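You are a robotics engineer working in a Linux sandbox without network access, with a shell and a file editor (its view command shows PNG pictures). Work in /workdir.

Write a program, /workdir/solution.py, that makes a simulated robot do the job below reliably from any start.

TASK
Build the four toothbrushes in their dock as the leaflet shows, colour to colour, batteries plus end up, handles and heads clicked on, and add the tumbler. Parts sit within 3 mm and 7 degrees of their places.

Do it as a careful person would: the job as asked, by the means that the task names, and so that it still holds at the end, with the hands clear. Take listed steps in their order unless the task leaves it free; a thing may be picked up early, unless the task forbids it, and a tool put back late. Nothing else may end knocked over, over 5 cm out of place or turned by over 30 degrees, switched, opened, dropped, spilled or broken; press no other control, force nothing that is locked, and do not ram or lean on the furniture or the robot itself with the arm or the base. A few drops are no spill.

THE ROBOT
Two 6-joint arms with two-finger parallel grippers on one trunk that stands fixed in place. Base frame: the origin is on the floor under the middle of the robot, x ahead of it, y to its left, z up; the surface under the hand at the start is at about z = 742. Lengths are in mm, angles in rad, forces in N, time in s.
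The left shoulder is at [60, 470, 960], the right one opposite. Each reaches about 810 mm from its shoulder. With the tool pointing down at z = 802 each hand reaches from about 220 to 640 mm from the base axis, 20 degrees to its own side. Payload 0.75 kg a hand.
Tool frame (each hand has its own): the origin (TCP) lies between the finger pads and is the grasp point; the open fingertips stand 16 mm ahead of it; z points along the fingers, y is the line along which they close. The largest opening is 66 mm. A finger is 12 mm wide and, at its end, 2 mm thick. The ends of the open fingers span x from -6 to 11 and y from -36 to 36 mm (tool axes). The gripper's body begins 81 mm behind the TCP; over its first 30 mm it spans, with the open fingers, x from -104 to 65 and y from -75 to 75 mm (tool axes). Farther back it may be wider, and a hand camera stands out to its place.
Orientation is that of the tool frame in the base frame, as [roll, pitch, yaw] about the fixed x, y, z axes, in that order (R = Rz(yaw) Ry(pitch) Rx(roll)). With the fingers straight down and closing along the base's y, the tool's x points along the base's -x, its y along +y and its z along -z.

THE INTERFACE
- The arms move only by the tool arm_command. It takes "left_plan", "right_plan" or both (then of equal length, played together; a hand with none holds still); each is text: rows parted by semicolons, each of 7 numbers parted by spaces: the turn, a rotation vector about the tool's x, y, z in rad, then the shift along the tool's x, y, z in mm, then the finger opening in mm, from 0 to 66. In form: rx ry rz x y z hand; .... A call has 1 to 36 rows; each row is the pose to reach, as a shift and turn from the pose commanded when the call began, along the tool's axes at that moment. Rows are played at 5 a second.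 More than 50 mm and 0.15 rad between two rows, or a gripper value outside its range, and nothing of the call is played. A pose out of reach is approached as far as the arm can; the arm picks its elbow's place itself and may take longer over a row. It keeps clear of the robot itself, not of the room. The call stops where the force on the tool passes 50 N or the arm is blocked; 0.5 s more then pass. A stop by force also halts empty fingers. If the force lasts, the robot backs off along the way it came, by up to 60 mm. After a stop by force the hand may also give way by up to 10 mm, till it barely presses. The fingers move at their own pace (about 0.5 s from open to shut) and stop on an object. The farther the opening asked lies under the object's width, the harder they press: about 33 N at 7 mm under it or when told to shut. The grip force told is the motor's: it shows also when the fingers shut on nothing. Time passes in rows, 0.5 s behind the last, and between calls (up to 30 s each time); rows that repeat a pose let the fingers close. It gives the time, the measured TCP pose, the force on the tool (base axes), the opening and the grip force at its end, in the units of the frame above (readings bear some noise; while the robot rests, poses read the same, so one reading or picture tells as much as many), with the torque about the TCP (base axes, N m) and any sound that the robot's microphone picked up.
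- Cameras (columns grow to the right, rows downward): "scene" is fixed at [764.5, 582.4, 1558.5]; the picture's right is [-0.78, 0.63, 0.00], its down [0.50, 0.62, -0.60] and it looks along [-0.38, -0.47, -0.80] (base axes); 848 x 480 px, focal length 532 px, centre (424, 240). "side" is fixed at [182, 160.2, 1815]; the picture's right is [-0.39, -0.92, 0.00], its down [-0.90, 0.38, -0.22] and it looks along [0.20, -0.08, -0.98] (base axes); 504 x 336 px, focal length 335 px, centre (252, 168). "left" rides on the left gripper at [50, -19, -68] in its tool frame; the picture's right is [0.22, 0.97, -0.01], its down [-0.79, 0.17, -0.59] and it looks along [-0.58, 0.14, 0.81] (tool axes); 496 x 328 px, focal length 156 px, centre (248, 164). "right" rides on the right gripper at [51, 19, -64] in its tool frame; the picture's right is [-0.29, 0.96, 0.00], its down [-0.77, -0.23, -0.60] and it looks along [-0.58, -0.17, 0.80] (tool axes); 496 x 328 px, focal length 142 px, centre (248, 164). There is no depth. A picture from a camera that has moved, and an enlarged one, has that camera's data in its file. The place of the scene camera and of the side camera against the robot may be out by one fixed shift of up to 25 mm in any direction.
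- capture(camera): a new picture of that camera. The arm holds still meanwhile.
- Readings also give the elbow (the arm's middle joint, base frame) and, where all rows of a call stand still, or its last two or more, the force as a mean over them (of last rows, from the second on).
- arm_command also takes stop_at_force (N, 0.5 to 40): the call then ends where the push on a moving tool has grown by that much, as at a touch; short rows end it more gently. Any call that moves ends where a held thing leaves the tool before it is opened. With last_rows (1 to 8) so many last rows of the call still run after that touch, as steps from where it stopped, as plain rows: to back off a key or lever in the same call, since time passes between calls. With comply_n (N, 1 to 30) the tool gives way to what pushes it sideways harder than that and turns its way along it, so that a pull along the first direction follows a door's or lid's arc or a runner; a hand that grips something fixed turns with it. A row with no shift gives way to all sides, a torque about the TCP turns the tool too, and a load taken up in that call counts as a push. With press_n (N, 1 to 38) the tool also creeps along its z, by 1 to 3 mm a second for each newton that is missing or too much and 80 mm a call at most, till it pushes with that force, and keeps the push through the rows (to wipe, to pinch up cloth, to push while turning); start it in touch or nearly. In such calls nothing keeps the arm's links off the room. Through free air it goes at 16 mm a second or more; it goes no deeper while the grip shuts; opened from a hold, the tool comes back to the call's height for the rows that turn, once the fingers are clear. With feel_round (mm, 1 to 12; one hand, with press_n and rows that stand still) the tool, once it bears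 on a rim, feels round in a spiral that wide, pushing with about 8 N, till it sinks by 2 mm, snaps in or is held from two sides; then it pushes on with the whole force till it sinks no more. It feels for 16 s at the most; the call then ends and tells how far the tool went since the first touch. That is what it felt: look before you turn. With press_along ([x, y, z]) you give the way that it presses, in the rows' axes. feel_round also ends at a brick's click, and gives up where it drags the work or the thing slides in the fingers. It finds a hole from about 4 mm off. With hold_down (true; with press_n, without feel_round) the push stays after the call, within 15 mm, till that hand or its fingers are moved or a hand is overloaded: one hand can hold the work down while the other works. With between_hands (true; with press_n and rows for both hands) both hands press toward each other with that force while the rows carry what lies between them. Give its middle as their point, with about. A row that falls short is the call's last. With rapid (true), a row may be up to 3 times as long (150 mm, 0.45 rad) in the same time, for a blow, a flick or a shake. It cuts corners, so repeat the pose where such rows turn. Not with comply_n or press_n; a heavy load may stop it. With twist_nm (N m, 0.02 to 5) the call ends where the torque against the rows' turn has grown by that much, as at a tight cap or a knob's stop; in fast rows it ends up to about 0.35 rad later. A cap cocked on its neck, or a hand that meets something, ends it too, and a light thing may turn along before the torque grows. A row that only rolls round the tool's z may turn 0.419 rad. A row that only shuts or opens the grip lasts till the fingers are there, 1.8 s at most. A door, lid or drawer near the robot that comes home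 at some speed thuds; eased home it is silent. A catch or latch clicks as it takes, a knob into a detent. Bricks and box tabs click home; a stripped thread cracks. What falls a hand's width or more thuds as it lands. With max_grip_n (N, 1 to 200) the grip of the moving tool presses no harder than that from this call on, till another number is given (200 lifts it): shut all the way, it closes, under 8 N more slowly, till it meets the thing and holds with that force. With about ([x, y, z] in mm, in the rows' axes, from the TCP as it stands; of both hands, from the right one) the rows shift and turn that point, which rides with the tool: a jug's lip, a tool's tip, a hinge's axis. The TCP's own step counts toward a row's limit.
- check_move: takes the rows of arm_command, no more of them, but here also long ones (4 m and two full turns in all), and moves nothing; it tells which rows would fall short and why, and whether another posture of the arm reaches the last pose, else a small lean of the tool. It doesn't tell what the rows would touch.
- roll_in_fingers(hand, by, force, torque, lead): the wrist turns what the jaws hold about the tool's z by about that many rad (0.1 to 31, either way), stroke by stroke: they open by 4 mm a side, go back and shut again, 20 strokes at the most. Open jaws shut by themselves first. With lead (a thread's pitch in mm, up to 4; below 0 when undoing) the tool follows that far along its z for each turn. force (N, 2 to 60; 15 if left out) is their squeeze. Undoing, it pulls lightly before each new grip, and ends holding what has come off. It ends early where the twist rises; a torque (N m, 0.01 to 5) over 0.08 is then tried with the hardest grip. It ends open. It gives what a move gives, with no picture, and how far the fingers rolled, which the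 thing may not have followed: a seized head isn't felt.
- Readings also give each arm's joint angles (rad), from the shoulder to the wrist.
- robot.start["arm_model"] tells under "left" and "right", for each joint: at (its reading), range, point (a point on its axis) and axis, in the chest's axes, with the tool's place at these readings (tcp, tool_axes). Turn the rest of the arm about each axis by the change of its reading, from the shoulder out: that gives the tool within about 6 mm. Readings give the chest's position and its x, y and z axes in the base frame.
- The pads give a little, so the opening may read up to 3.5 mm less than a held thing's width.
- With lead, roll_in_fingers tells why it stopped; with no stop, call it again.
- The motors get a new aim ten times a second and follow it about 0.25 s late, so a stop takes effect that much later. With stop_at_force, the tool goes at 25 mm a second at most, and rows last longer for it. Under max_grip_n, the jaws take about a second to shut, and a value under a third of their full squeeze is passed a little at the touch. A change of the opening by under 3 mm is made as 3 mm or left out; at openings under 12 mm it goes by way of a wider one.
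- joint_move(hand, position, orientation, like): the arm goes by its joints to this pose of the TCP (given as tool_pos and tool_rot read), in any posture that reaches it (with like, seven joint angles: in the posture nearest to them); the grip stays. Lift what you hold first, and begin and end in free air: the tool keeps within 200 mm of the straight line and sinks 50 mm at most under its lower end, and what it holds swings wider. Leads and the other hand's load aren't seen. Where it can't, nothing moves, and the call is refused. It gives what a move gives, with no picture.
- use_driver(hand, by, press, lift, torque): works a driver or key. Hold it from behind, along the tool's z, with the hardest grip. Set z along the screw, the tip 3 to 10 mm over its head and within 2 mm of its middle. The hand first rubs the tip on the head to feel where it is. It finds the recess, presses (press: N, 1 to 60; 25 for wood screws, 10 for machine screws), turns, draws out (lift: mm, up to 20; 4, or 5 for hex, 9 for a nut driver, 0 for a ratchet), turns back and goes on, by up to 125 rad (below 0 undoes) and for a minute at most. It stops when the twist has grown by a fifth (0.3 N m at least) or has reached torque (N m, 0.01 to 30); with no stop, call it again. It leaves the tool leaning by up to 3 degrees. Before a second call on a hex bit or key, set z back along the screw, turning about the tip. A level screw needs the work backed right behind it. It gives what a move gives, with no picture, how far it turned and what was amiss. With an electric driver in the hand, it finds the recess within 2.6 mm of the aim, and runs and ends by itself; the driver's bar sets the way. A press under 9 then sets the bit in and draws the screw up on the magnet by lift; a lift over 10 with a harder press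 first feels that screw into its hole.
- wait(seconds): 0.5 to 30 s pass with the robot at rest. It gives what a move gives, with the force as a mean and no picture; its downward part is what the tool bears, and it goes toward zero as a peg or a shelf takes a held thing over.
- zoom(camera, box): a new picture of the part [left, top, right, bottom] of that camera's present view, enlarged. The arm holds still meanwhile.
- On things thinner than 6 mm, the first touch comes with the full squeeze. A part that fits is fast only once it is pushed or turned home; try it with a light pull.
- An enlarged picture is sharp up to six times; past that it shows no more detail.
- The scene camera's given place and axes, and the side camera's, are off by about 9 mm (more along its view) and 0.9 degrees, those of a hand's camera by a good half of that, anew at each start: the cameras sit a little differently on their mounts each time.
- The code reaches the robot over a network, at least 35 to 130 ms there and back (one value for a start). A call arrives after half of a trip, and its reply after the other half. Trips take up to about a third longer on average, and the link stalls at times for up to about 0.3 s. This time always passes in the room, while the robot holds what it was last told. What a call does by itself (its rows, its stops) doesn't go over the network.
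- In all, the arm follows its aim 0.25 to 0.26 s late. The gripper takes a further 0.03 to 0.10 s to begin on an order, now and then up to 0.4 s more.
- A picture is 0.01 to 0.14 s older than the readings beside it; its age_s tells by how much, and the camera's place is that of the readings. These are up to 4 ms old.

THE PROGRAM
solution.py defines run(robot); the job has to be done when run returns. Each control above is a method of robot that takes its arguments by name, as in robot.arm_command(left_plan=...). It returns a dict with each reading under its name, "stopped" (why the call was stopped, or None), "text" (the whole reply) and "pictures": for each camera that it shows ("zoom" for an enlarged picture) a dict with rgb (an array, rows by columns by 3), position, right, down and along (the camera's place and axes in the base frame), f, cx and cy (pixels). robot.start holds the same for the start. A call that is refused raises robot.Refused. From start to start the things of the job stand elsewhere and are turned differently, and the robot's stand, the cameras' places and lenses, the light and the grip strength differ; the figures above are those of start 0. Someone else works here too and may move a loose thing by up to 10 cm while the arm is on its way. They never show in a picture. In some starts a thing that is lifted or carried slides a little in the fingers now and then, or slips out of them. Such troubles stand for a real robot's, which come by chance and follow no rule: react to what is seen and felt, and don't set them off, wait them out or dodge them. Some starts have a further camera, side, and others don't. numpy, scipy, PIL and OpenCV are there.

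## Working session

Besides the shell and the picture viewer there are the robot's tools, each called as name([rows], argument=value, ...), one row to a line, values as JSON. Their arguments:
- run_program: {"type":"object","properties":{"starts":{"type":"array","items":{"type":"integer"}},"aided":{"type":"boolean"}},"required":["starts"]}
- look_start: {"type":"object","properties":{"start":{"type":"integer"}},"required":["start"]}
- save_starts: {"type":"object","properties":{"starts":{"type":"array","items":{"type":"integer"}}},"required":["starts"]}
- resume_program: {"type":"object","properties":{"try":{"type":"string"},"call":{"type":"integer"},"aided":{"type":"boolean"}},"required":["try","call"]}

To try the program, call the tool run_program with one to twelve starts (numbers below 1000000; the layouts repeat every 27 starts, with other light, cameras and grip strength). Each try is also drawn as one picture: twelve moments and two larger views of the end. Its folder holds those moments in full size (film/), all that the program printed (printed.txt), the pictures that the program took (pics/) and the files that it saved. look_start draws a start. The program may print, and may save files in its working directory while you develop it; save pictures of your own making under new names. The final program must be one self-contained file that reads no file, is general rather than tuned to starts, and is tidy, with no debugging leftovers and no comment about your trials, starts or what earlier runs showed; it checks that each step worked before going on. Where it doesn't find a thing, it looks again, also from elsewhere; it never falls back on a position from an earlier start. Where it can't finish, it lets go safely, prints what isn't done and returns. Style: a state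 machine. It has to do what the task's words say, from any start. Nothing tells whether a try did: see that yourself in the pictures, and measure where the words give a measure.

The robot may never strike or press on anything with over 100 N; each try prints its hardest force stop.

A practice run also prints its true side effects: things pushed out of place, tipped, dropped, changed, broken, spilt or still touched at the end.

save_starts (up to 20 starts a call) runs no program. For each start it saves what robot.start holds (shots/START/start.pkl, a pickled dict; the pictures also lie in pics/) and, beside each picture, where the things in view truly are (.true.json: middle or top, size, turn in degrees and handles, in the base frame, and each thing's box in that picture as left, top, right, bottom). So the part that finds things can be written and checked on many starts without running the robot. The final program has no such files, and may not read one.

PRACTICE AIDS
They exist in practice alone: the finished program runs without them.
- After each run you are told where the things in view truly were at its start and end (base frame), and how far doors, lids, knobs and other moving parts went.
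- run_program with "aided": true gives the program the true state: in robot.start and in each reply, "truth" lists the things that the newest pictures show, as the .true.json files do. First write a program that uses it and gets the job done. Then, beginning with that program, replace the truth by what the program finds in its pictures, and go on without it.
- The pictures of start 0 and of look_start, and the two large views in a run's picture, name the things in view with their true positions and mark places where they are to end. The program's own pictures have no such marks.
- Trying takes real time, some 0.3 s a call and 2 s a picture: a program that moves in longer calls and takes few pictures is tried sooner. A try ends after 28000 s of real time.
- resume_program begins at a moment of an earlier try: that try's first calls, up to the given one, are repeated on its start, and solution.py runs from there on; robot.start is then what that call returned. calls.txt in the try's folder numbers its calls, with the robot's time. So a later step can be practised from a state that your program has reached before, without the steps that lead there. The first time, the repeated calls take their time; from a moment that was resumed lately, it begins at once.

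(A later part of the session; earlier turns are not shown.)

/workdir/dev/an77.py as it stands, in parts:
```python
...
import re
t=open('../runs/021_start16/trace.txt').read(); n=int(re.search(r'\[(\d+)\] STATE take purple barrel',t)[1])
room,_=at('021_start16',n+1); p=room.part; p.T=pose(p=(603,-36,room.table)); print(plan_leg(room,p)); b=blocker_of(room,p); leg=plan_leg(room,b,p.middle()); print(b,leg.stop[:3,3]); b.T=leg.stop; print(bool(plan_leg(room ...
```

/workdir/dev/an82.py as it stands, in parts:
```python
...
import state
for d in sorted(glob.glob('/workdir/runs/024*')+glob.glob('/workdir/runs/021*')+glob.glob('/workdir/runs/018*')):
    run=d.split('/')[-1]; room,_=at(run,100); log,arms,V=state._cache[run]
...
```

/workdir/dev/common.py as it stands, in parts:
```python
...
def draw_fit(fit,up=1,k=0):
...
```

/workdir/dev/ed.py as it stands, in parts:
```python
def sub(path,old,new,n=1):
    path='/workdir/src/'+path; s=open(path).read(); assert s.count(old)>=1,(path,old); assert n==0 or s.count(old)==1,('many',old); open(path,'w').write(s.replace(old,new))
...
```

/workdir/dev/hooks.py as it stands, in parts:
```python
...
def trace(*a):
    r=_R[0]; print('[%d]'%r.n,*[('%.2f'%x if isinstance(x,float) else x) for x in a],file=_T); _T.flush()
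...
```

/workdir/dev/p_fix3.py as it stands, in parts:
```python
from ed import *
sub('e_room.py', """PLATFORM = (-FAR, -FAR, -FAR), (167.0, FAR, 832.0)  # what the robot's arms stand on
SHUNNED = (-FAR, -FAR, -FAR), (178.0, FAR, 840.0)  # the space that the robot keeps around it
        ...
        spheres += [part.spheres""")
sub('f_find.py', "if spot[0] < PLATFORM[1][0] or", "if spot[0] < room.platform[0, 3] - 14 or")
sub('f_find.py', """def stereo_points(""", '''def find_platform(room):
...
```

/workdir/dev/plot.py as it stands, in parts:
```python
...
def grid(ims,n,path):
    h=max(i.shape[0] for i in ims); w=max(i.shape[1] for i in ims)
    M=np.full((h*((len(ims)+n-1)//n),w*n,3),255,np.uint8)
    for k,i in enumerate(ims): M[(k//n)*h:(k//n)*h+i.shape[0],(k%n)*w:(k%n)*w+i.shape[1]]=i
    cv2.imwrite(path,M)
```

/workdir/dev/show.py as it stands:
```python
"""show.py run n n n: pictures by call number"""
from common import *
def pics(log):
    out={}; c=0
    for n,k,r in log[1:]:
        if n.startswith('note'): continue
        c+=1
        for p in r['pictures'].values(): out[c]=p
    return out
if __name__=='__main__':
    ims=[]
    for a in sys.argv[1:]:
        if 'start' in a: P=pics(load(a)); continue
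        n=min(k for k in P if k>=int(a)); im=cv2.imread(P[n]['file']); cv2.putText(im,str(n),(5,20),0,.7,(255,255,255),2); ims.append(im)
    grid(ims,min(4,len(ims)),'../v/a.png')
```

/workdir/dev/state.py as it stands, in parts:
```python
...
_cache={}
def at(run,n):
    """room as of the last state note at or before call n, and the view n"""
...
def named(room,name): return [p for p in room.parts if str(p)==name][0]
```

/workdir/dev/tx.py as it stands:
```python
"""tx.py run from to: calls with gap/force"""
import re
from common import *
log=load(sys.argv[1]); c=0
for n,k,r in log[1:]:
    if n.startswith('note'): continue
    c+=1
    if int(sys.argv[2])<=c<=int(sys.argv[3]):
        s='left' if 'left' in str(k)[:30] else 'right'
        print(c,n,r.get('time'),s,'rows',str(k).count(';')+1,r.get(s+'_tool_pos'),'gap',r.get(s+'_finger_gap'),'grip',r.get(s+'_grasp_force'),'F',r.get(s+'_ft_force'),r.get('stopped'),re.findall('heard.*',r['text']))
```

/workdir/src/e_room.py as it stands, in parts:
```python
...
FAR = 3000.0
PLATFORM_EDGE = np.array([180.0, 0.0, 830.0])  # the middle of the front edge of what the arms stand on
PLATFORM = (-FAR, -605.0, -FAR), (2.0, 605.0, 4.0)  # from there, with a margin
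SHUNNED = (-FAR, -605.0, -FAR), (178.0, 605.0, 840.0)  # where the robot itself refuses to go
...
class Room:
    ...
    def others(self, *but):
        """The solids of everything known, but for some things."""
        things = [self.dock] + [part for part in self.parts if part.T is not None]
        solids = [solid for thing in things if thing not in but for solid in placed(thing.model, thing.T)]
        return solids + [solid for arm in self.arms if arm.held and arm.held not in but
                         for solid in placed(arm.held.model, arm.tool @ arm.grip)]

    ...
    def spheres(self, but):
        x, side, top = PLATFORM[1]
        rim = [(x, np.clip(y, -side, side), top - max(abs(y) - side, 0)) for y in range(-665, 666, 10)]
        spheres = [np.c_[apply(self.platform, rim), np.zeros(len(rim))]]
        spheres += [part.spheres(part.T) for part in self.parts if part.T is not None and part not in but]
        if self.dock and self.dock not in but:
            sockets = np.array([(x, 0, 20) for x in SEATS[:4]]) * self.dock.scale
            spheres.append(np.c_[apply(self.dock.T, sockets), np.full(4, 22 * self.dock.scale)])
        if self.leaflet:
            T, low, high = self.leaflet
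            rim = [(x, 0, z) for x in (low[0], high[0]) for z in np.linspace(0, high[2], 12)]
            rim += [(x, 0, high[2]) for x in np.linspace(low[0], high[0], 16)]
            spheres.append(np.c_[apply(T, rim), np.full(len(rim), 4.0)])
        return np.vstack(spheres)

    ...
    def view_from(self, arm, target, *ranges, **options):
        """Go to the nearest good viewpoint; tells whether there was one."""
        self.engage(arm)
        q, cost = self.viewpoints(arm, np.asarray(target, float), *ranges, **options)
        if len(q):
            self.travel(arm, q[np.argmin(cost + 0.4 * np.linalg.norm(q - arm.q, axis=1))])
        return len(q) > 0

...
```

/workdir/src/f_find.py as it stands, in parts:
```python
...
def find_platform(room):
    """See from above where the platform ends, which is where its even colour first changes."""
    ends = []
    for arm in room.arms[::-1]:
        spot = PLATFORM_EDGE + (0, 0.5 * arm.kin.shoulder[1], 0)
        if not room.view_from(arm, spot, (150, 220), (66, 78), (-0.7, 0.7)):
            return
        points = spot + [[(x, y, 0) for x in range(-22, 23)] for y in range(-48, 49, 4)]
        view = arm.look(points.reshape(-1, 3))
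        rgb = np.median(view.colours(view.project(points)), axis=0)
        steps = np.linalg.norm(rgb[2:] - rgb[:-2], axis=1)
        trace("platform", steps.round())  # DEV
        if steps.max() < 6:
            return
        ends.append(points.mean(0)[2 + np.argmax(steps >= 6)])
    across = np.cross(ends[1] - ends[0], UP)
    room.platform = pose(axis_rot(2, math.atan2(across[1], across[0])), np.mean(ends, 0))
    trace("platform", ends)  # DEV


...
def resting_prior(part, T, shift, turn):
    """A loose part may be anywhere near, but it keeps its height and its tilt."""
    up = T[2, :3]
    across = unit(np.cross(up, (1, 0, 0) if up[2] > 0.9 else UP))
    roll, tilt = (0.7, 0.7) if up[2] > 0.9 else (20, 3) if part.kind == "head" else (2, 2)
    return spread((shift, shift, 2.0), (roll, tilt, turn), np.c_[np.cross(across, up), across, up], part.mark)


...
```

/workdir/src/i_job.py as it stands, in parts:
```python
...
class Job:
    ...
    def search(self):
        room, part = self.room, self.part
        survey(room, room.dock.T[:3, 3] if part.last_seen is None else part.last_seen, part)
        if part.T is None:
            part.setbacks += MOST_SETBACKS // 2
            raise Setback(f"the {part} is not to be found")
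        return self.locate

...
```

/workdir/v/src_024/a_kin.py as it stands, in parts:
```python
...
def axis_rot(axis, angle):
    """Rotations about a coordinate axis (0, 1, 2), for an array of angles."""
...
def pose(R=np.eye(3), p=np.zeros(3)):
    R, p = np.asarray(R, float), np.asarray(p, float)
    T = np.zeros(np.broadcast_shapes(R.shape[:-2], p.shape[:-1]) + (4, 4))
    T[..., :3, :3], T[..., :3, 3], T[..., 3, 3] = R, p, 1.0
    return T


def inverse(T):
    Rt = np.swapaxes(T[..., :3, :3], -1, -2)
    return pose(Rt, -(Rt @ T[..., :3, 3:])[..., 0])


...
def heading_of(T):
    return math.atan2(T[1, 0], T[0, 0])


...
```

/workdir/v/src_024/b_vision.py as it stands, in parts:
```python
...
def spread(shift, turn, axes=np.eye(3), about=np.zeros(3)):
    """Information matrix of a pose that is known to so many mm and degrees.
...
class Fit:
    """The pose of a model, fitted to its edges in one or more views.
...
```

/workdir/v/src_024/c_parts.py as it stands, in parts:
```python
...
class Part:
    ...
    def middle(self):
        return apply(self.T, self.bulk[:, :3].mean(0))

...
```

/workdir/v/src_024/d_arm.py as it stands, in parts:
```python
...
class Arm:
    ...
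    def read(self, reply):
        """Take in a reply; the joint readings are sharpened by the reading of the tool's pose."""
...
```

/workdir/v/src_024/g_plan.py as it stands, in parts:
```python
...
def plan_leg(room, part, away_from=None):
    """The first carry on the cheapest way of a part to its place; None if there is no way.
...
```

```bash
cd /workdir/dev && cat > p_fix4.py <<'EOF'
from ed import *
sub('e_room.py', "PLATFORM = (-FAR, -605.0, -FAR), (2.0, 605.0, 4.0)", "PLATFORM = (-FAR, -610.0, -FAR), (2.0, 610.0, 4.0)")
sub('e_room.py', "range(-665, 666, 10)", "range(-670, 671, 10)")
sub('f_find.py', "(0, 0.5 * arm.kin.shoulder[1], 0)\n        if not room.view_from(arm, spot, (150", "(0, 0.6 * arm.kin.shoulder[1], 0)\n        if not room.view_from(arm, spot, (150")
EOF
python p_fix4.py; cat > an84.py <<'EOF'
"""replan all takes near the platform, with the platform at its true place in that run's frame"""
from state import *
import state,time
g_plan.trace=lambda *a: print('   ',*[('%.2f'%x if isinstance(x,float) else x) for x in a])
for d in sorted(glob.glob('/workdir/runs/024*')+glob.glob('/workdir/runs/018*')):
    run=d.split('/')[-1]; room,_=at(run,100); log,arms,V=state._cache[run]
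    D=[t for t in log[0][2].get('truth') if 'dock' in t['name']][0]
    Tt=pose(axis_rot(2,np.radians(D['yaw'])),[*D['centre'][:2],room.table]); P=room.dock.T@inverse(Tt)@pose(p=PLATFORM_EDGE)
    lines=open(d+'/trace.txt').read().split('\n')
    for i,l in enumerate(lines):
        if 'STATE take' in l:
            n=int(l[1:l.index(']')]); room,_=at(run,n+1); room.platform=P; p=room.part
            if p.middle()[0]<245 or (room.dock.T@p.home)[0,3]<290:
                print(run,p.middle().round(),(room.dock.T@p.home)[:2,3].round(),lines[i+1][6:]); 
                if not plan_leg(room,p): print('    NONE')
    state._cache.clear()
EOF
timeout 550 python an84.py | cut -c1-150
```

```text
018_start34 [236. 172. 764.] [407. -32.] plan purple barrel end 0 side 0 grip (0, 12) lateral 0.00 cost 1.71 0.67 direct 1.71
    plan purple barrel end 0 side 0 grip (0, 12) lateral 0.00 cost 1.71 0.67 direct 1.71
018_start35 [225. 282. 772.] [314. 130.] plan orange barrel end 0 side 0 grip (0, 12) lateral -0.00 cost 1.32 0.68 direct 1.32
    plan orange barrel end 0 side 0 grip (0, 12) lateral -0.00 cost 1.36 0.72 direct 1.36
018_start35 [ 233. -331.  796.] [305.  30.] plan purple head end 0 side 1 grip (0, 12) lateral -0.01 cost 1.70 1.15 direct 1.70
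    plan purple head end 0 side 1 grip (0, 0) lateral 0.01 cost 6.51 4.46 direct 6.51
018_start35 [ 242. -277.  795.] [314. 130.] plan orange head end 0 side 1 grip (0, 36) lateral 0.01 cost 7.83 6.17 direct 7.83
    plan orange head end 0 side 1 grip (0, 36) lateral 0.01 cost 5.77 4.11 direct 5.77
018_start38 [233. 359. 767.] [ 309. -130.] plan battery end 0 side 0 grip (0, 24) lateral -0.01 cost 1.57 0.73 direct 1.57
    plan battery end 0 side 0 grip (0, 24) lateral 0.01 cost 1.56 0.73 direct 1.56
018_start54 [230. 449. 768.] [359. -14.] plan purple barrel end 0 side 0 grip (0, 24) lateral -0.01 cost 1.72 1.10 direct 1.72
    plan purple barrel end 0 side 0 grip (0, 24) lateral -0.01 cost 1.95 1.33 direct 1.95
018_start56 [229. 465. 760.] [501. 132.] plan orange barrel end 0 side 0 grip (0, 24) lateral -0.01 cost 1.94 1.25 direct 1.94
    plan orange barrel end 0 side 0 grip (0, 36) lateral -0.01 cost 2.21 1.43 direct 2.21
018_start56 [207. 568. 762.] [502. 132.] plan battery end 0 side 0 grip (0, 24) lateral -0.01 cost 2.02 1.42 direct 2.02
    plan battery end 0 side 0 grip (0, 36) lateral -0.01 cost 2.77 2.07 direct 2.77
018_start57 [ 222. -243.  798.] [347. 124.] plan purple head end up side 1 grip (0, 0) lateral -0.01 cost 7.36 0.82 direct inf
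    plan purple head end up side 1 grip (0, 0) lateral -0.01 cost 7.24 0.71 direct inf
018_start58 [ 217. -265.  797.] [ 351. -129.] plan blue head end 0 side 1 grip (0, 12) lateral 0.00 cost 1.38 0.83 direct 1.38
    plan blue head end 0 side 1 grip (0, 12) lateral 0.00 cost 1.40 0.85 direct 1.40
018_start58 [ 218. -267.  798.] [ 351. -129.] plan blue head end 0 side 1 grip (0, 0) lateral -0.01 cost 1.63 1.07 direct 1.63
    plan blue head end 0 side 1 grip (0, 0) lateral -0.01 cost 1.63 1.06 direct 1.63
018_start58 [ 238. -360.  797.] [362. -75.] plan purple head end 0 side 1 grip (0, 0) lateral 0.01 cost 1.19 0.63 direct 1.19
    plan purple head end 0 side 1 grip (0, 12) lateral -0.01 cost 2.24 1.51 direct 2.24
018_start58 [ 233. -319.  797.] [382.  34.] plan orange head end 0 side 1 grip (0, 24) lateral 0.00 cost 1.67 1.11 direct 1.67
    plan orange head end 0 side 1 grip (0, 24) lateral 0.00 cost 3.97 3.42 direct 3.97
018_start60 [239. 272. 760.] [352.  29.] plan purple barrel end 0 side 0 grip (0, 12) lateral 0.01 cost 1.49 0.92 direct 1.49
    plan purple barrel end 0 side 0 grip (0, 12) lateral 0.01 cost 1.49 0.92 direct 1.49
018_start61 [234. 172. 764.] [405. -31.] plan purple barrel end 0 side 0 grip (0, 12) lateral 0.00 cost 1.71 0.65 direct 1.71
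    plan purple barrel end 0 side 0 grip (0, 24) lateral -0.01 cost 1.73 0.94 direct 1.73
018_start62 [226. 282. 771.] [316. 130.] plan orange barrel end 0 side 0 grip (0, 12) lateral -0.01 cost 1.33 0.69 direct 1.33
    plan orange barrel end 0 side 0 grip (0, 24) lateral -0.01 cost 1.43 0.71 direct 1.43
018_start62 [ 235. -331.  794.] [307.  30.] plan purple head end 0 side 1 grip (0, 12) lateral 0.01 cost 1.62 1.08 direct 1.62
    plan purple head end 0 side 1 grip (0, 0) lateral -0.01 cost 6.59 4.57 direct 6.59
018_start62 [ 244. -277.  795.] [315. 131.] plan orange head end 0 side 1 grip (0, 36) lateral -0.00 cost 7.11 4.39 direct 7.11
    plan orange head end 0 side 1 grip (0, 36) lateral -0.00 cost 6.62 3.90 direct 6.62
024_start14 [189. 615. 760.] [330. 285.] plan orange barrel end 0 side 0 grip (1, 45) lateral 0.00 cost 6.64 4.50 direct 6.64
    plan orange barrel end 0 side 0 grip (0, 24) lateral -0.00 cost 7.40 6.69 direct 7.40
024_start14 [189. 617. 759.] [330. 285.] plan orange barrel end 0 side 0 grip (1, 36) lateral -0.01 cost 8.08 6.21 direct 8.08
    plan orange barrel end 0 side 0 grip (1, 36) lateral -0.01 cost 6.81 4.94 direct 6.81
024_start14 [237. 199. 760.] [361. 125.] plan battery end 0 side 0 grip (0, 12) lateral -0.01 cost 1.18 0.64 direct 1.18
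    plan battery end 0 side 0 grip (0, 12) lateral -0.00 cost 1.18 0.64 direct 1.18
024_start14 [233.  31. 784.] [362. 125.] plan blue head end 0 side 0 grip (0, 12) lateral -0.00 cost 1.79 1.24 direct 1.79
    plan blue head end 0 side 0 grip (0, 12) lateral -0.00 cost 1.79 1.24 direct 1.79
024_start16 [ 241. -381.  786.] [438. 145.] plan orange head end up side 1 grip (0, 12) lateral 0.01 cost 6.45 0.73 direct inf
    plan orange head end up side 1 grip (0, 12) lateral 0.01 cost 6.45 0.73 direct inf
024_start17 [ 239. -345.  784.] [345. -22.] plan blue head end 0 side 1 grip (0, 12) lateral 0.02 cost 1.32 0.76 direct 1.32
    plan blue head end 0 side 1 grip (0, 12) lateral 0.02 cost 1.32 0.76 direct 1.32
024_start17 [ 233. -436.  783.] [352. -77.] plan purple head end 0 side 1 grip (0, 56) lateral 0.02 cost 6.36 5.50 direct 6.36
    plan purple head end 0 side 1 grip (0, 56) lateral 0.02 cost 6.36 5.50 direct 6.36
024_start17 [ 237. -391.  783.] [ 360. -133.] plan green head end 0 side 1 grip (0, 36) lateral 0.03 cost 1.89 1.24 direct 1.89
    plan green head end 0 side 1 grip (0, 36) lateral 0.03 cost 1.89 1.24 direct 1.89
024_start17 [ 230. -483.  783.] [ 366. -189.] plan orange head end 0 side 1 grip (2, -60) lateral 0.00 cost 6.97 3.77 direct 6.97
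    plan orange head end 0 side 1 grip (2, -60) lateral 0.00 cost 6.97 3.77 direct 6.97
024_start19 [242. 255. 770.] [404. -56.] plan purple barrel end 0 side 0 grip (0, 24) lateral 0.00 cost 1.42 0.70 direct 1.42
    plan purple barrel end 0 side 0 grip (0, 24) lateral 0.00 cost 1.42 0.70 direct 1.42
024_start19 [ 245. -337.  794.] [404. -56.] plan purple head end 0 side 1 grip (0, 0) lateral -0.00 cost 1.79 1.12 direct 1.79
    plan purple head end 0 side 1 grip (0, 0) lateral -0.00 cost 1.79 1.12 direct 1.79
024_start23 [237. 187. 772.] [406. 185.] plan orange barrel end 0 side 0 grip (0, 12) lateral 0.00 cost 1.27 0.63 direct 1.27
    plan orange barrel end 0 side 0 grip (0, 12) lateral 0.00 cost 1.29 0.66 direct 1.29
024_start23 [233. 122. 773.] [403. 135.] plan battery end 0 side 0 grip (0, 12) lateral -0.00 cost 1.15 0.61 direct 1.15
    plan battery end 0 side 0 grip (0, 12) lateral -0.00 cost 1.16 0.62 direct 1.16
024_start23 [ 219. -175.  798.] [396.  36.] plan blue head end 0 side 0 grip (0, 36) lateral 0.01 cost 1.49 0.86 direct 1.49
    plan blue head end 0 side 0 grip (0, 36) lateral 0.01 cost 1.83 1.20 direct 1.83
024_start23 [ 239. -260.  798.] [400.  85.] plan purple head end 0 side 1 grip (0, 48) lateral -0.00 cost 3.86 2.81 direct 3.86
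    plan purple head end 0 side 1 grip (0, 48) lateral -0.00 cost 3.86 2.81 direct 3.86
024_start23 [ 242. -312.  798.] [404. 135.] plan green head end up side 1 grip (0, 0) lateral -0.01 cost 6.28 0.61 direct 23.79
    plan green head end up side 1 grip (0, 0) lateral -0.01 cost 6.28 0.61 direct inf
024_start23 [ 217. -216.  799.] [406. 186.] plan orange head end 0 side 0 grip (0, 48) lateral 0.00 cost 2.34 1.58 direct 2.34
    plan orange head end 0 side 0 grip (0, 48) lateral 0.00 cost 2.57 1.81 direct 2.57
024_start23 [ 234. -226.  769.] [399.  86.] plan purple head end lying side 1 grip (2, 90) lateral -0.00 cost 28.72 9.30 direct inf
    plan purple head end lying side 1 grip (2, 90) lateral -0.00 cost 28.70 9.27 direct inf
024_start25 [ 229. -434.  783.] [414. -68.] plan green head end up side 1 grip (0, 36) lateral 0.02 cost 7.99 1.84 direct 8.01
    plan green head end up side 1 grip (0, 36) lateral 0.02 cost 8.04 1.84 direct 8.12
```

```bash
cd /workdir && f=runs/024_start23/trace.txt; n=$(grep -n "SETBACK" $f | head -1 | cut -d: -f1); sed -n "$((n-12)),$((n+16))p" $f | cut -c1-170; f=runs/024_start14/trace.txt; sed -n "356,400p" $f | cut -c1-170
```

```text
[549]   close blue head 0.99 151 0.00 [-0.16 -0.42  0.41] -93.39
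[549]   offset blue head [ 0.43 -0.13  0.41  0.01  1.08  0.86] True 
[549] STATE choose blue head
[549] STATE locate purple head
[552]   close purple head 0.97 166 0.97 [ 0.19 -0.14 -0.37] -80.22
[553]   close green head 0.99 172 0.99 [-0.55  0.24 -0.68] -105.23
[554]   close orange head 0.99 157 0.99 [ 0.27 -0.41 -0.18] -103.09
[555] STATE take purple head
[555] plan purple head end 0 side 1 grip (0, 48) lateral -0.00 cost 3.86 2.81 direct 3.86
[558]   close purple head 0.78 83 0.70 [ 5.11 -7.88 -0.9 ] -83.54
[560]   settle 0 [ 0.13 -0.42  0.52]
[561]   shut 0.00 14.30
[561] SETBACK the fingers did not close on the purple head
[561] STATE recover purple head
[564] STATE choose purple head
[564] STATE locate purple head
[567]   close purple head 0.33 55 0.00 [1.44 2.69 0.45] 54.49
[569]   close purple head 0.22 43 0.00 [10.1   5.31 -1.  ] -175.66
[569] SETBACK the purple head is not seen where it was
[569] STATE recover purple head
[569] STATE choose purple head
[569] STATE locate green head
[571]   close green head 1.00 201 1.00 [ 0.58 -0.17 -0.03] -105.52
[572]   close orange head 0.95 131 0.95 [ 3.4  4.1 -0.6] -98.63
[573] STATE take green head
[573] plan green head end up side 1 grip (0, 0) lateral -0.01 cost 6.28 0.61 direct 23.79
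[576]   close green head 0.96 165 0.96 [-0.53 -0.42 -0.17] -107.94
[578]   settle 0 [-0.19 -0.14 -0.74]
[579]   shut 12.00 14.30
[454]   offset purple handle [ 0.2  -0.14  0.76 -0.25  0.23 81.61] True [  0.1   1.1   0.2   0.  -87. ]
[454] STATE choose purple handle
[454] STATE locate green handle
[457]   close green handle 0.96 199 0.96 [ 0.24  0.16 -0.5 ] 58.49
[458] STATE take green handle
[458] plan green handle end up side 1 grip (0, 52) lateral 0.00 cost 8.81 1.88 direct 8.90
[461]   close green handle 0.91 158 0.91 [-0.13  0.09  0.34] 58.53
[467]   settle 4 [-1.62  0.45 -2.99]
[468]   shut 24.40 26.52
[469] SETBACK the right arm stopped: stopped in row 5 (right hand): the held thing left the tool; the commanded pose is now the measured one
[469] STATE recover green handle
[471] STATE choose green handle
[471] STATE search green handle
[474] scan 1 [ 455. -239.  754.] [('handle', 0.5), ('handle', 0.95), ('handle', 0.72)]
[475]   close green handle 0.89 157 0.89 [-0.04 -0.27  0.29] 63.66
[476]   close green handle 0.80 138 0.80 [ 1.94  4.27 -4.22] 64.43
[477]   close green handle 0.45 85 0.45 [-0.44 -0.63  0.42] 1.06
[477] STATE locate green handle
[479]   close green handle 0.90 160 0.90 [ 0.21  0.43 -0.09] 63.72
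[480] STATE take green handle
[480] plan green handle end lying side 1 grip (0, 90) lateral 0.00 cost 7.85 0.75 direct 8.89
[483]   close green handle 0.93 168 0.93 [0.5  0.84 0.19] 64.10
[485]   settle 0 [-0.76 -0.37 -0.55]
[486]   shut 25.20 26.52
[488]   inhand 0.89 127 0.89 [ 0.43  0.   -0.2   0.01 -0.21  0.01] 127 gap 25.20
[488] STATE stop_over green handle
[488]   carry 0.59
[492]   inhand 0.85 128 0.85 [ 0.   -0.    0.   -0.   -0.01  0.  ] 128 gap 25.20
[494]   lower 2.50 -0.61 [-0.9 -1.5  3.9]
[496] STATE locate green handle
[498]   close green handle 0.91 192 0.91 [-0.33 -0.07  0.63] -87.49
[499] STATE take green handle
[499] plan green handle end 0 side 0 grip (0, 60) lateral -0.00 cost 2.52 1.72 direct 2.52
[503]   close green handle 0.98 172 0.98 [-1.38 -0.11 -0.54] -87.69
[509]   settle 4 [-1.97  0.83 -3.58]
[510]   shut 24.90 26.52
[511] SETBACK the left arm stopped: stopped in row 6 (left hand): the held thing left the tool; the commanded pose is now the measured one
[511] STATE recover green handle
[513] STATE choose green handle
[513] STATE locate orange handle
[517]   close orange handle 0.92 180 0.92 [0.46 0.74 0.24] 157.92
[518] STATE take orange handle
[518] plan orange handle end lying side 1 grip (0, 105) lateral 0.13 cost 10.25 3.15 direct inf
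[521]   close orange handle 0.96 171 0.96 [ 0.36  0.82 -0.19] 157.77
[523]   settle 0 [ 1.05 -0.4  -0.37]
```

```bash
cd /workdir/dev && python an70.py head 024 | tail -45 | cut -c1-200; python an70.py handle 024 | tail -40 | cut -c1-200
```

```text
32
Counter({1: 29, 2: 2, 5: 1})
024_start17 [561] R(0,12) e:-2.6 p4:12.8 p8:12.6 e:-5.3 p4:7.5 d:7.3 p4:6.9 p8:5.6 p12:4.9 p16:4.1 p20c:1.2
024_start22 [742] R(2,52) e:2.3 e:-2.4 p4:8.9 d:8.3 p4:7.5 p8:6.6 p12:5.5 p16:4.8 p20c:0.8
024_start23 [731] R(0,48) e:2.9 e:3.0 e:3.3 e:3.2 e:-1.9 p4:7.9 d:8.2 p4:7.2 p8:6.4 p12:5.8 p16c:1.5
first e [-5.83 -5.79 -4.67 -4.26 -3.49 -2.44 -2.33]
d [ 5.22  5.56  6.39  7.23  8.84 10.59 11.1 ]
c [-2.19 -1.42 -0.51 -0.06  0.92  2.23  2.68]
Counter({'ep4': 21, 'ep4p8': 4, 'e': 4})
Counter({'p28c': 6, 'p20c': 6, 'p16c': 6, 'p24c': 4, 'p12c': 4, 'p32c': 2, 'p8c': 1})
32
Counter({1: 28, 3: 2, 2: 2})
024_start16 [434] L(4,75) e:-0.3 e:-0.1 e:-5.9 d:1.4 p4:1.1 p8:0.8 p12:0.7 p16:0.5 p20c:-0.6
024_start22 [478] R(4,75) e:0.6 e:0.3 e:-4.5 d:1.6 p4:1.3 p8:1.2 p12:1.1 p16:0.9 p20c:-0.2
024_start25 [415] R(0,60) e:1.5 e:-5.0 d:1.8
024_start25 [449] R(0,60) e:1.8 e:-5.2 d:1.3
first e [-6.13 -6.06 -5.87 -5.74 -5.27 -4.67 -1.1 ]
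d [0.09 0.92 1.19 1.4  1.67 2.3  2.59]
c [-1.39 -0.74 -0.34 -0.12  0.12  0.79  0.85]
Counter({'e': 27, 'ep4': 1})
Counter({'p16c': 11, 'p4c': 6, 'p20c': 4, 'p8c': 4, 'p12c': 2, 'p24c': 1})
```

```bash
cd /workdir/dev && python tx.py 024_start14 459 470 | cut -c1-150;  python tx.py 024_start14 502 512 | cut -c1-150; python tx.py 024_start23 556 564 | cut -c1-150; python show.py 024_start14 458 461 479 503 024_start23 552 555 558 567
```

```text
459 arm_command 673.5 right rows 2 [485.2, -341.0, 846.6] gap 38.9 grip 0.1 F [-1.1, -0.7, 0.7] None []
460 arm_command 677.9 right rows 19 [449.0, -243.4, 832.4] gap 38.9 grip 0.0 F [5.3, 1.7, -4.4] None []
461 zoom None right rows 1 None gap None grip None F None None []
462 arm_command 679.3 right rows 4 [449.1, -243.5, 819.4] gap 38.9 grip 0.1 F [0.6, 0.1, 2.6] None []
463 arm_command 682.1 right rows 11 [452.2, -242.5, 753.1] gap 38.4 grip 0.0 F [-10.5, -5.8, 12.3] None []
464 arm_command 683.3 right rows 3 [452.5, -242.5, 753.1] gap 38.6 grip 0.0 F [-3.9, -2.5, 0.5] None []
465 arm_command 684.5 right rows 3 [452.4, -242.5, 753.0] gap 38.9 grip 0.0 F [-2.9, -1.7, -0.6] None []
466 arm_command 685.6 right rows 3 [452.4, -242.5, 753.0] gap 38.9 grip 0.0 F [-3.3, -1.1, -1.6] None []
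467 arm_command 686.8 right rows 3 [454.3, -244.4, 753.2] gap 38.9 grip 0.0 F [3.7, 1.3, -5.5] None []
468 arm_command 688.0 right rows 2 [454.0, -245.5, 753.0] gap 24.4 grip 33.5 F [2.2, 1.5, 0.0] None []
469 arm_command 690.0 right rows 11 [448.9, -246.6, 803.0] gap 0.0 grip 25.4 F [-0.6, -0.3, -0.8] stopped in row 5 (right hand): the held thing left t
470 joint_move 690.8 right rows 1 [449.1, -247.1, 803.1] gap 0.0 grip 25.9 F [-0.8, 0.6, -0.8] None []
502 arm_command 757.8 left rows 23 [370.0, -112.8, 821.2] gap 39.5 grip 0.1 F [-1.9, 2.9, 1.7] None []
503 zoom None left rows 1 None gap None grip None F None None []
504 arm_command 759.1 left rows 3 [367.0, -113.3, 818.0] gap 39.5 grip 0.0 F [4.5, -6.5, 0.9] None []
505 arm_command 762.1 left rows 12 [363.2, -113.5, 741.7] gap 39.2 grip 0.2 F [-4.7, 9.7, 7.3] None []
506 arm_command 763.2 left rows 3 [362.7, -113.1, 741.7] gap 39.8 grip 1.3 F [1.7, -3.2, -0.6] None []
507 arm_command 764.4 left rows 3 [362.7, -113.1, 741.6] gap 39.5 grip 0.0 F [3.8, -6.3, -1.3] None []
508 arm_command 765.6 left rows 3 [362.5, -113.0, 741.6] gap 39.5 grip 0.1 F [7.2, -10.0, -3.8] None []
509 arm_command 766.8 left rows 3 [362.2, -112.2, 741.7] gap 39.8 grip 0.0 F [0.5, -2.5, -1.5] None []
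510 arm_command 767.9 left rows 2 [364.2, -111.1, 741.8] gap 24.9 grip 33.4 F [5.4, -9.9, 0.7] None []
511 arm_command 770.1 left rows 11 [367.2, -109.8, 798.0] gap 0.0 grip 25.9 F [-4.2, 6.7, 0.2] stopped in row 6 (left hand): the held thing left the t
512 joint_move 770.9 left rows 1 [367.4, -108.9, 797.3] gap 0.0 grip 25.2 F [-2.2, 1.8, -2.7] None []
556 arm_command 776.2 right rows 2 [360.5, -291.6, 893.2] gap 27.6 grip 0.0 F [-3.9, -1.4, 1.3] None []
557 arm_command 781.1 right rows 22 [240.3, -262.1, 879.8] gap 27.6 grip 0.0 F [5.5, 0.8, -3.0] None []
558 zoom None right rows 1 None gap None grip None F None None []
559 arm_command 782.7 right rows 4 [245.0, -270.0, 866.9] gap 27.6 grip 0.1 F [1.1, 0.1, 2.9] None []
560 arm_command 784.5 right rows 6 [246.5, -270.0, 835.7] gap 27.6 grip 0.1 F [1.0, -0.4, 2.3] None []
561 arm_command 785.6 right rows 2 [246.7, -270.7, 834.7] gap 0.0 grip 25.7 F [-0.5, -1.0, 0.6] None []
562 arm_command 786.8 right rows 2 [246.3, -271.0, 834.6] gap 26.9 grip 0.1 F [-1.3, 0.0, 1.5] None []
563 arm_command 788.6 right rows 6 [245.6, -270.5, 859.4] gap 26.9 grip 0.2 F [-0.3, -0.6, -4.7] None []
564 arm_command 790.3 right rows 6 [245.6, -270.7, 884.6] gap 26.9 grip 0.1 F [-0.5, -0.6, -4.4] None []
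```

View /workdir/v/a.png

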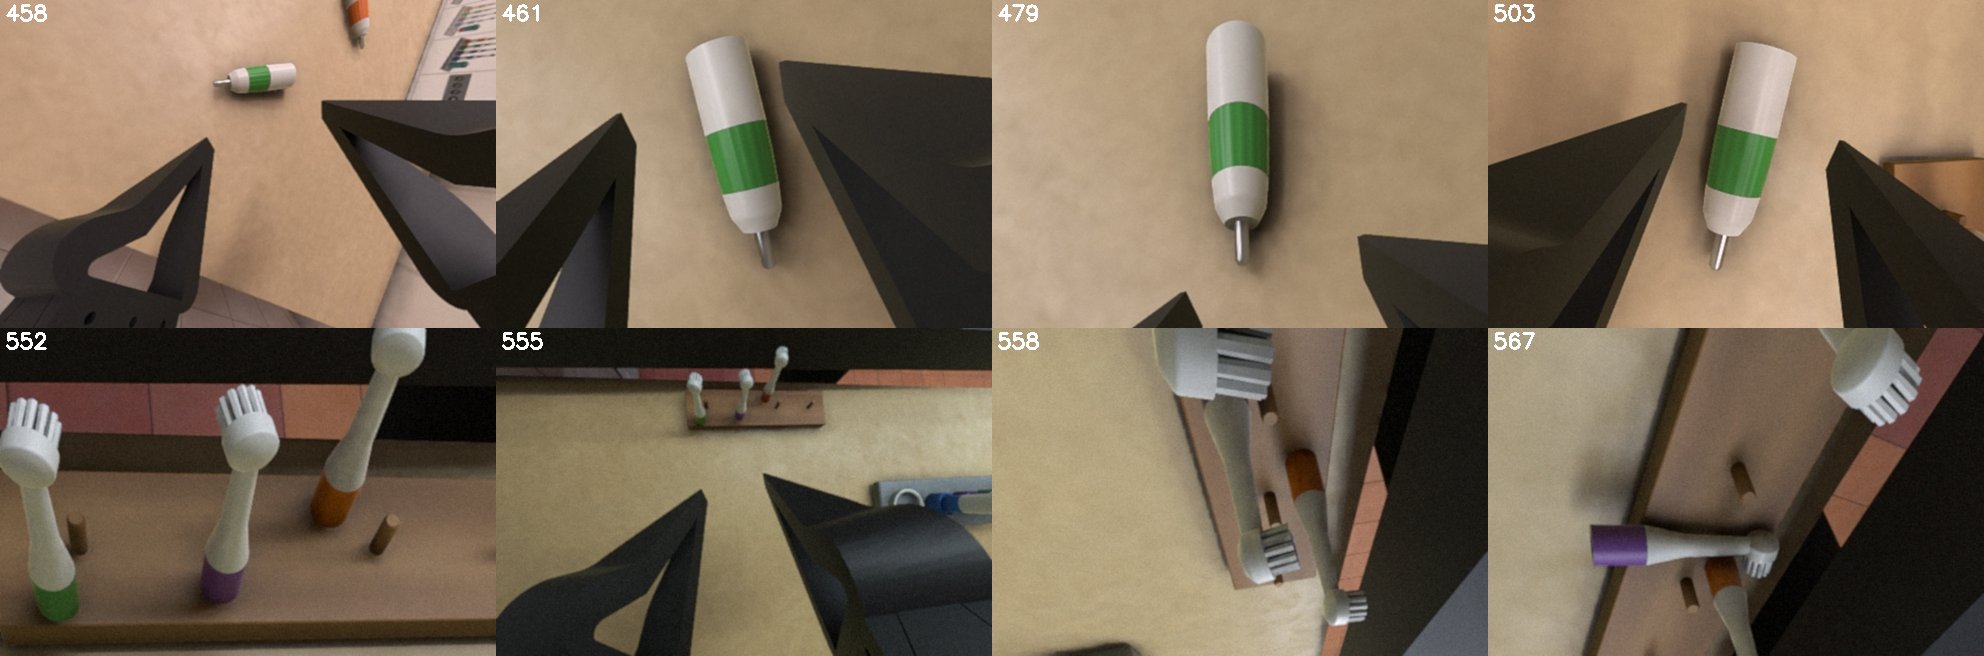

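```bash
cd /workdir/dev && grep -H "left the tool\|slipped" ../runs/0{18,20,21,24}*/printed.txt | cut -c1-110; cat > an85.py <<'EOF'
from state import *
room,v=at('024_start23',558); p=room.part; arm=room.arms[1]
print(p.T[:3,3],np.degrees(heading_of(p.T)),v.eye,arm.q)
f=Fit([v],p.model,p.T,resting_prior(p,p.T,6,20),room.others(p),12); print(f.share,f.count,f.T[:3,3]-p.T[:3,3],f.T[:3,2]); 
C=np.linalg.inv(f.information); print('sd',np.sqrt(np.diag(C))*[1,1,1,57,57,57])
g=Fit([v],p.model,p.T,resting_prior(p,p.T,1,3),room.others(p),3); print(g.share,g.count,g.T[:3,3]-p.T[:3,3])
h=Fit([v],p.model,p.T,spread(.001,.001),room.others(p),0); print(h.share,h.count)
ims=[draw_fit(x,1.3) for x in (f,g,h)]
for nm in ('green head','orange head'):
    o=named(room,nm); h=Fit([v],o.model,o.T,spread(.001,.001),room.others(o),0); ims.append(draw_fit(h,1.3))
grid(ims,3,'../v/a.png')
log=__import__('state')._cache['024_start23'][0]; c=0
for n,k,r in log[1:]:
    if n.startswith('note'): continue
    c+=1
    if 545<=c<=572:
        for t in r.get('truth',[]):
            if 'head' in t['name'] and 'blue' not in t['name'] or 'peg' in t['name']: print(c,t['name'],t['centre'],t['yaw'],t['tilt'])
EOF
python an85.py
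```

```text
../runs/020_start22/printed.txt:Setback: the right arm stopped: stopped in row 32 (right hand): the held thing
../runs/021_start14/printed.txt:Setback: the left arm stopped: stopped in row 5 (left hand): the held thing le
../runs/021_start14/printed.txt:Setback: the left arm stopped: stopped in row 7 (left hand): the held thing le
../runs/024_start14/printed.txt:Setback: the right arm stopped: stopped in row 5 (right hand): the held thing 
../runs/024_start14/printed.txt:Setback: the left arm stopped: stopped in row 6 (left hand): the held thing le
[ 238.7  -260.35  762.84] -80.22052102281577 [ 238.26 -352.1   883.41] [ 0.28 -0.03  2.59  1.18  0.94 -2.39]
0.7830188679245284 83 [ 5.11 -7.88 -0.9 ] [-0.01  0.01  1.  ]
sd [1.41 0.38 0.95 0.33 0.67 1.72]
0.9130434782608695 105 [-0.51  0.28 -0.63]
0.7419354838709677 92
545 orange brush head [212.0, -219.0, 797.0] -102.0 0
545 green brush head [240.0, -311.0, 797.0] -106.0 0
545 purple brush head [237.0, -260.0, 797.0] -79.0 0
546 orange brush head [212.0, -219.0, 797.0] -102.0 0
546 green brush head [240.0, -311.0, 797.0] -106.0 0
546 purple brush head [237.0, -260.0, 797.0] -79.0 0
547 orange brush head [212.0, -219.0, 797.0] -102.0 0
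547 green brush head [240.0, -311.0, 797.0] -106.0 0
547 purple brush head [237.0, -260.0, 797.0] -79.0 0
548 orange brush head [212.0, -219.0, 797.0] -102.0 0
548 green brush head [240.0, -311.0, 797.0] -106.0 0
548 purple brush head [237.0, -260.0, 797.0] -79.0 0
549 orange brush head [212.0, -219.0, 797.0] -102.0 0
549 green brush head [240.0, -311.0, 797.0] -106.0 0
549 purple brush head [237.0, -260.0, 797.0] -79.0 0
550 orange brush head [212.0, -219.0, 797.0] -102.0 0
550 green brush head [240.0, -311.0, 797.0] -106.0 0
550 purple brush head [237.0, -260.0, 797.0] -79.0 0
551 orange brush head [212.0, -219.0, 797.0] -102.0 0
551 green brush head [240.0, -311.0, 797.0] -106.0 0
551 purple brush head [237.0, -260.0, 797.0] -79.0 0
552 orange brush head [212.0, -219.0, 797.0] -102.0 0
552 green brush head [240.0, -311.0, 797.0] -106.0 0
552 purple brush head [237.0, -260.0, 797.0] -79.0 0
553 orange brush head [212.0, -219.0, 797.0] -102.0 0
553 green brush head [240.0, -311.0, 797.0] -106.0 0
553 purple brush head [237.0, -260.0, 797.0] -79.0 0
554 orange brush head [212.0, -219.0, 797.0] -102.0 0
554 green brush head [240.0, -311.0, 797.0] -106.0 0
554 purple brush head [237.0, -260.0, 797.0] -79.0 0
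555 orange brush head [212.0, -219.0, 797.0] -102.0 0
555 green brush head [240.0, -311.0, 797.0] -106.0 0
555 purple brush head [237.0, -260.0, 797.0] -79.0 0
556 orange brush head [212.0, -219.0, 797.0] -102.0 0
556 green brush head [240.0, -311.0, 797.0] -106.0 0
556 purple brush head [237.0, -260.0, 797.0] -79.0 0
557 orange brush head [212.0, -219.0, 797.0] -102.0 0
557 green brush head [240.0, -311.0, 797.0] -106.0 0
557 purple brush head [237.0, -260.0, 797.0] -79.0 0
558 orange brush head [212.0, -219.0, 797.0] -102.0 0
558 green brush head [240.0, -311.0, 797.0] -106.0 0
558 purple brush head [237.0, -260.0, 797.0] -79.0 0
559 orange brush head [212.0, -219.0, 797.0] -102.0 0
559 green brush head [240.0, -311.0, 797.0] -106.0 0
559 purple brush head [237.0, -260.0, 797.0] -79.0 0
560 orange brush head [215.0, -215.0, 797.0] -98.0 2
560 green brush head [240.0, -311.0, 797.0] -106.0 0
560 purple brush head [235.0, -224.0, 769.0] -66.0 90
561 orange brush head [215.0, -215.0, 797.0] -98.0 0
561 green brush head [240.0, -311.0, 797.0] -106.0 0
561 purple brush head [235.0, -224.0, 769.0] -66.0 90
562 orange brush head [215.0, -215.0, 797.0] -98.0 0
562 green brush head [240.0, -311.0, 797.0] -106.0 0
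562 purple brush head [235.0, -224.0, 769.0] -66.0 90
563 orange brush head [215.0, -215.0, 797.0] -98.0 0
563 green brush head [240.0, -311.0, 797.0] -106.0 0
563 purple brush head [235.0, -224.0, 769.0] -66.0 90
564 orange brush head [215.0, -215.0, 797.0] -98.0 0
564 green brush head [240.0, -311.0, 797.0] -106.0 0
564 purple brush head [235.0, -224.0, 769.0] -66.0 90
565 orange brush head [215.0, -215.0, 797.0] -98.0 0
565 green brush head [240.0, -311.0, 797.0] -106.0 0
565 purple brush head [235.0, -224.0, 769.0] -66.0 90
566 orange brush head [215.0, -215.0, 797.0] -98.0 0
566 green brush head [240.0, -311.0, 797.0] -106.0 0
566 purple brush head [235.0, -224.0, 769.0] -66.0 90
567 orange brush head [215.0, -215.0, 797.0] -98.0 0
567 green brush head [240.0, -311.0, 797.0] -106.0 0
567 purple brush head [235.0, -224.0, 769.0] -66.0 90
568 orange brush head [215.0, -215.0, 797.0] -98.0 0
568 green brush head [240.0, -311.0, 797.0] -106.0 0
568 purple brush head [235.0, -224.0, 769.0] -66.0 90
569 orange brush head [215.0, -215.0, 797.0] -98.0 0
569 green brush head [240.0, -311.0, 797.0] -106.0 0
569 purple brush head [235.0, -224.0, 769.0] -66.0 90
570 orange brush head [215.0, -215.0, 797.0] -98.0 0
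570 green brush head [240.0, -311.0, 797.0] -106.0 0
570 purple brush head [235.0, -224.0, 769.0] -66.0 90
571 orange brush head [215.0, -215.0, 797.0] -98.0 0
571 green brush head [240.0, -311.0, 797.0] -106.0 0
571 purple brush head [235.0, -224.0, 769.0] -66.0 90
572 orange brush head [215.0, -215.0, 797.0] -98.0 0
572 green brush head [240.0, -311.0, 797.0] -106.0 0
572 purple brush head [235.0, -224.0, 769.0] -66.0 90
```

View /workdir/v/a.png

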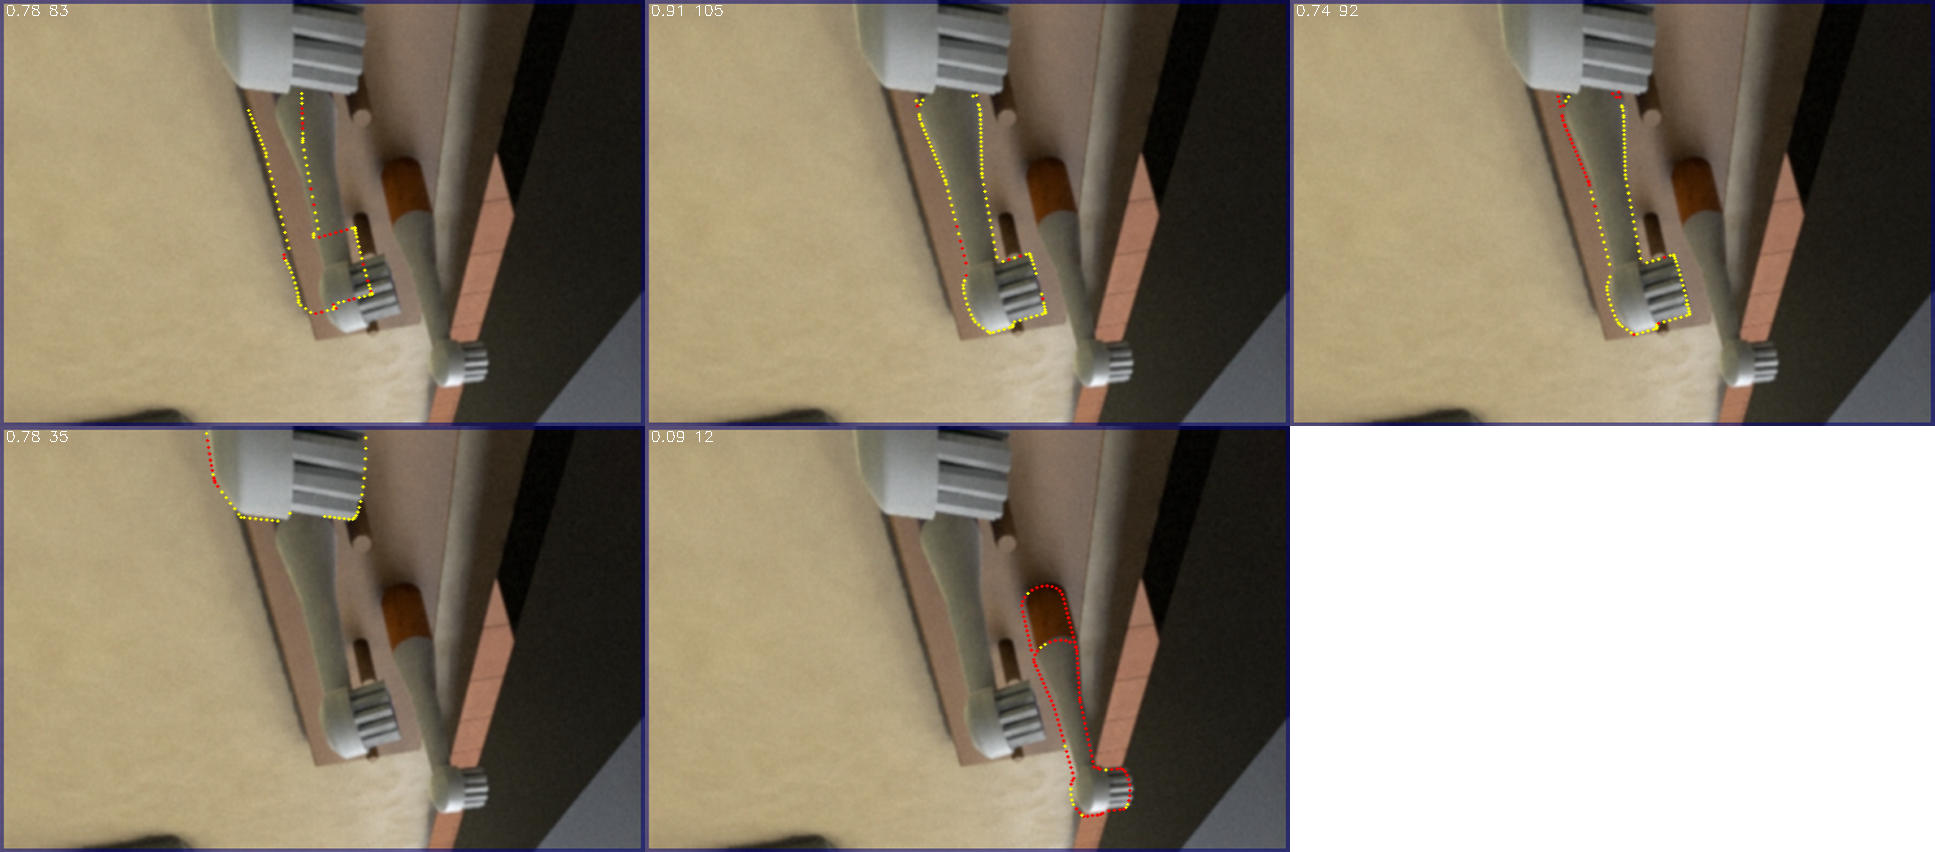

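```bash
cd /workdir/dev && grep -B5 "left the tool" ../runs/021_start14/trace.txt | cut -c1-130; cat > an86.py <<'EOF'
import glob,re,collections,numpy as np
rows=[]
for f in sorted(glob.glob('../runs/01[5-9]*/trace.txt')+glob.glob('../runs/02*/trace.txt')):
    L=open(f).read().split('\n')
    for i,l in enumerate(L):
        if re.search(r'\] plan .*handle',l) and i+5<len(L) and 'settle' in L[i+2] and 'shut' in L[i+3]:
            m=re.search(r'settle (\d) \[(.*)\]',L[i+2]); miss=np.array(m[2].split(),float); g=L[i+3].split()
            rows.append((f.split('/')[2],l[:l.index(']')+1],re.search(r'grip \((.*?)\)',l)[1],int(m[1]),miss,round(float(g[2])-float(g[3]),1),L[i+4][6:70]))
print(len(rows),collections.Counter(r[3] for r in rows))
for r in rows:
    if r[3]==4 or 'SETBACK' in r[6]: print(*r)
EOF
python an86.py
```

```text
[405] STATE take blue handle
[405] plan blue handle end 0 side 0 grip (0, 60) lateral -0.00 cost 2.02 1.22 direct 2.02
[409]   close blue handle 0.95 167 0.95 [ 0.3  -0.13  0.7 ] -34.40
[411]   settle 0 [-0.02  0.09 -0.34]
[412]   shut 24.60 26.54
[413] SETBACK the left arm stopped: stopped in row 5 (left hand): the held thing left the tool; the commanded pose is now the meas
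--
[459] STATE take purple handle
[459] plan purple handle end 0 side 0 grip (0, 60) lateral 0.00 cost 2.71 1.49 direct 2.71
[463]   close purple handle 0.97 167 0.97 [-0.51 -0.13  0.09] -109.63
[465]   settle 0 [ 0.37 -0.32  0.79]
[466]   shut 24.90 26.54
[467] SETBACK the left arm stopped: stopped in row 7 (left hand): the held thing left the tool; the commanded pose is now the meas
290 Counter({0: 188, 1: 59, 2: 23, 4: 12, 3: 8})
015_start29 [470] 4, 75 4 [0.88 0.86 0.03] -1.2   inhand 0.98 125 0.98 [ 0.25  0.23 -1.16  0.2  -0.28 -0.03] gap
016_start4 [490] 0, 68 4 [-0.37  0.23 -0.31] -1.8   inhand 0.93 125 0.93 [ 0.7   0.04 -0.42 -0.13 -0.06 -0.  ] 125
017_start13 [381] 0, 105 4 [-2.02 -1.13 -2.99] -1.8   inhand 0.93 127 0.93 [-1.99  0.1   2.48 -0.08 -0.46  0.  ] 127
017_start29 [474] 2, 120 0 [ 0.99 -0.59  0.73] -1.3 SETBACK the right arm stopped: stopped in row 5 (right hand): th
017_start29 [493] 2, 120 4 [ 0.39 -0.15  0.11] -1.0   inhand 0.96 113 0.96 [ 0.49 -0.34  0.59 -0.96 -0.3  -0.  ] 113
017_start29 [519] 2, 75 0 [ 0.78 -0.05 -2.06] -1.3 SETBACK the left arm stopped: stopped in row 12 (left hand): the
017_start37 [394] 1, 76 0 [0.28 0.78 0.16] -1.9 SETBACK the right arm stopped: stopped in row 7 (right hand): th
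018_start61 [416] 2, 75 4 [ 0.84  1.84 -0.02] -1.3   inhand 0.92 120 0.92 [ 2.26  0.54 -0.91  1.27 -0.16 -0.01] 120
019_start64 [525] 0, 105 4 [-0.18  0.9  -0.39] -1.9   inhand 0.99 143 0.99 [ 0.87  0.59  1.08  0.81 -0.01  0.  ] 143
019_start65 [617] 0, 76 0 [-0.4   0.68 -0.74] -1.6 SETBACK the right arm stopped: stopped in row 11 (right hand): t
019_start81 [496] 1, 68 4 [-0.64  0.48 -0.71] -1.9   inhand 0.96 110 0.96 [ 1.32  0.69  0.76  0.52 -0.43  0.02] 110
021_start14 [405] 0, 60 0 [-0.02  0.09 -0.34] -1.9 SETBACK the left arm stopped: stopped in row 5 (left hand): the 
021_start14 [459] 0, 60 0 [ 0.37 -0.32  0.79] -1.6 SETBACK the left arm stopped: stopped in row 7 (left hand): the 
021_start14 [595] 0, 76 4 [ 0.73 -2.04  2.32] -1.6   inhand 0.95 118 0.95 [ 3.59  0.65  2.58 -0.41 -0.89 -0.  ] 118
021_start18 [654] 4, -70 4 [-0.15 -0.29 -0.05] -1.3   inhand 0.82 14 0.82 [-2.91  0.29 -0.25  0.16  1.67 -0.01] 14 g
024_start14 [458] 0, 52 4 [-1.62  0.45 -2.99] -2.1 SETBACK the right arm stopped: stopped in row 5 (right hand): th
024_start14 [499] 0, 60 4 [-1.97  0.83 -3.58] -1.6 SETBACK the left arm stopped: stopped in row 6 (left hand): the 
024_start16 [422] 4, 75 4 [ 0.38  0.45 -0.1 ] -1.3   inhand 0.97 126 0.97 [ 0.99 -0.77 -0.67 -0.33 -0.38 -0.03] 126
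```

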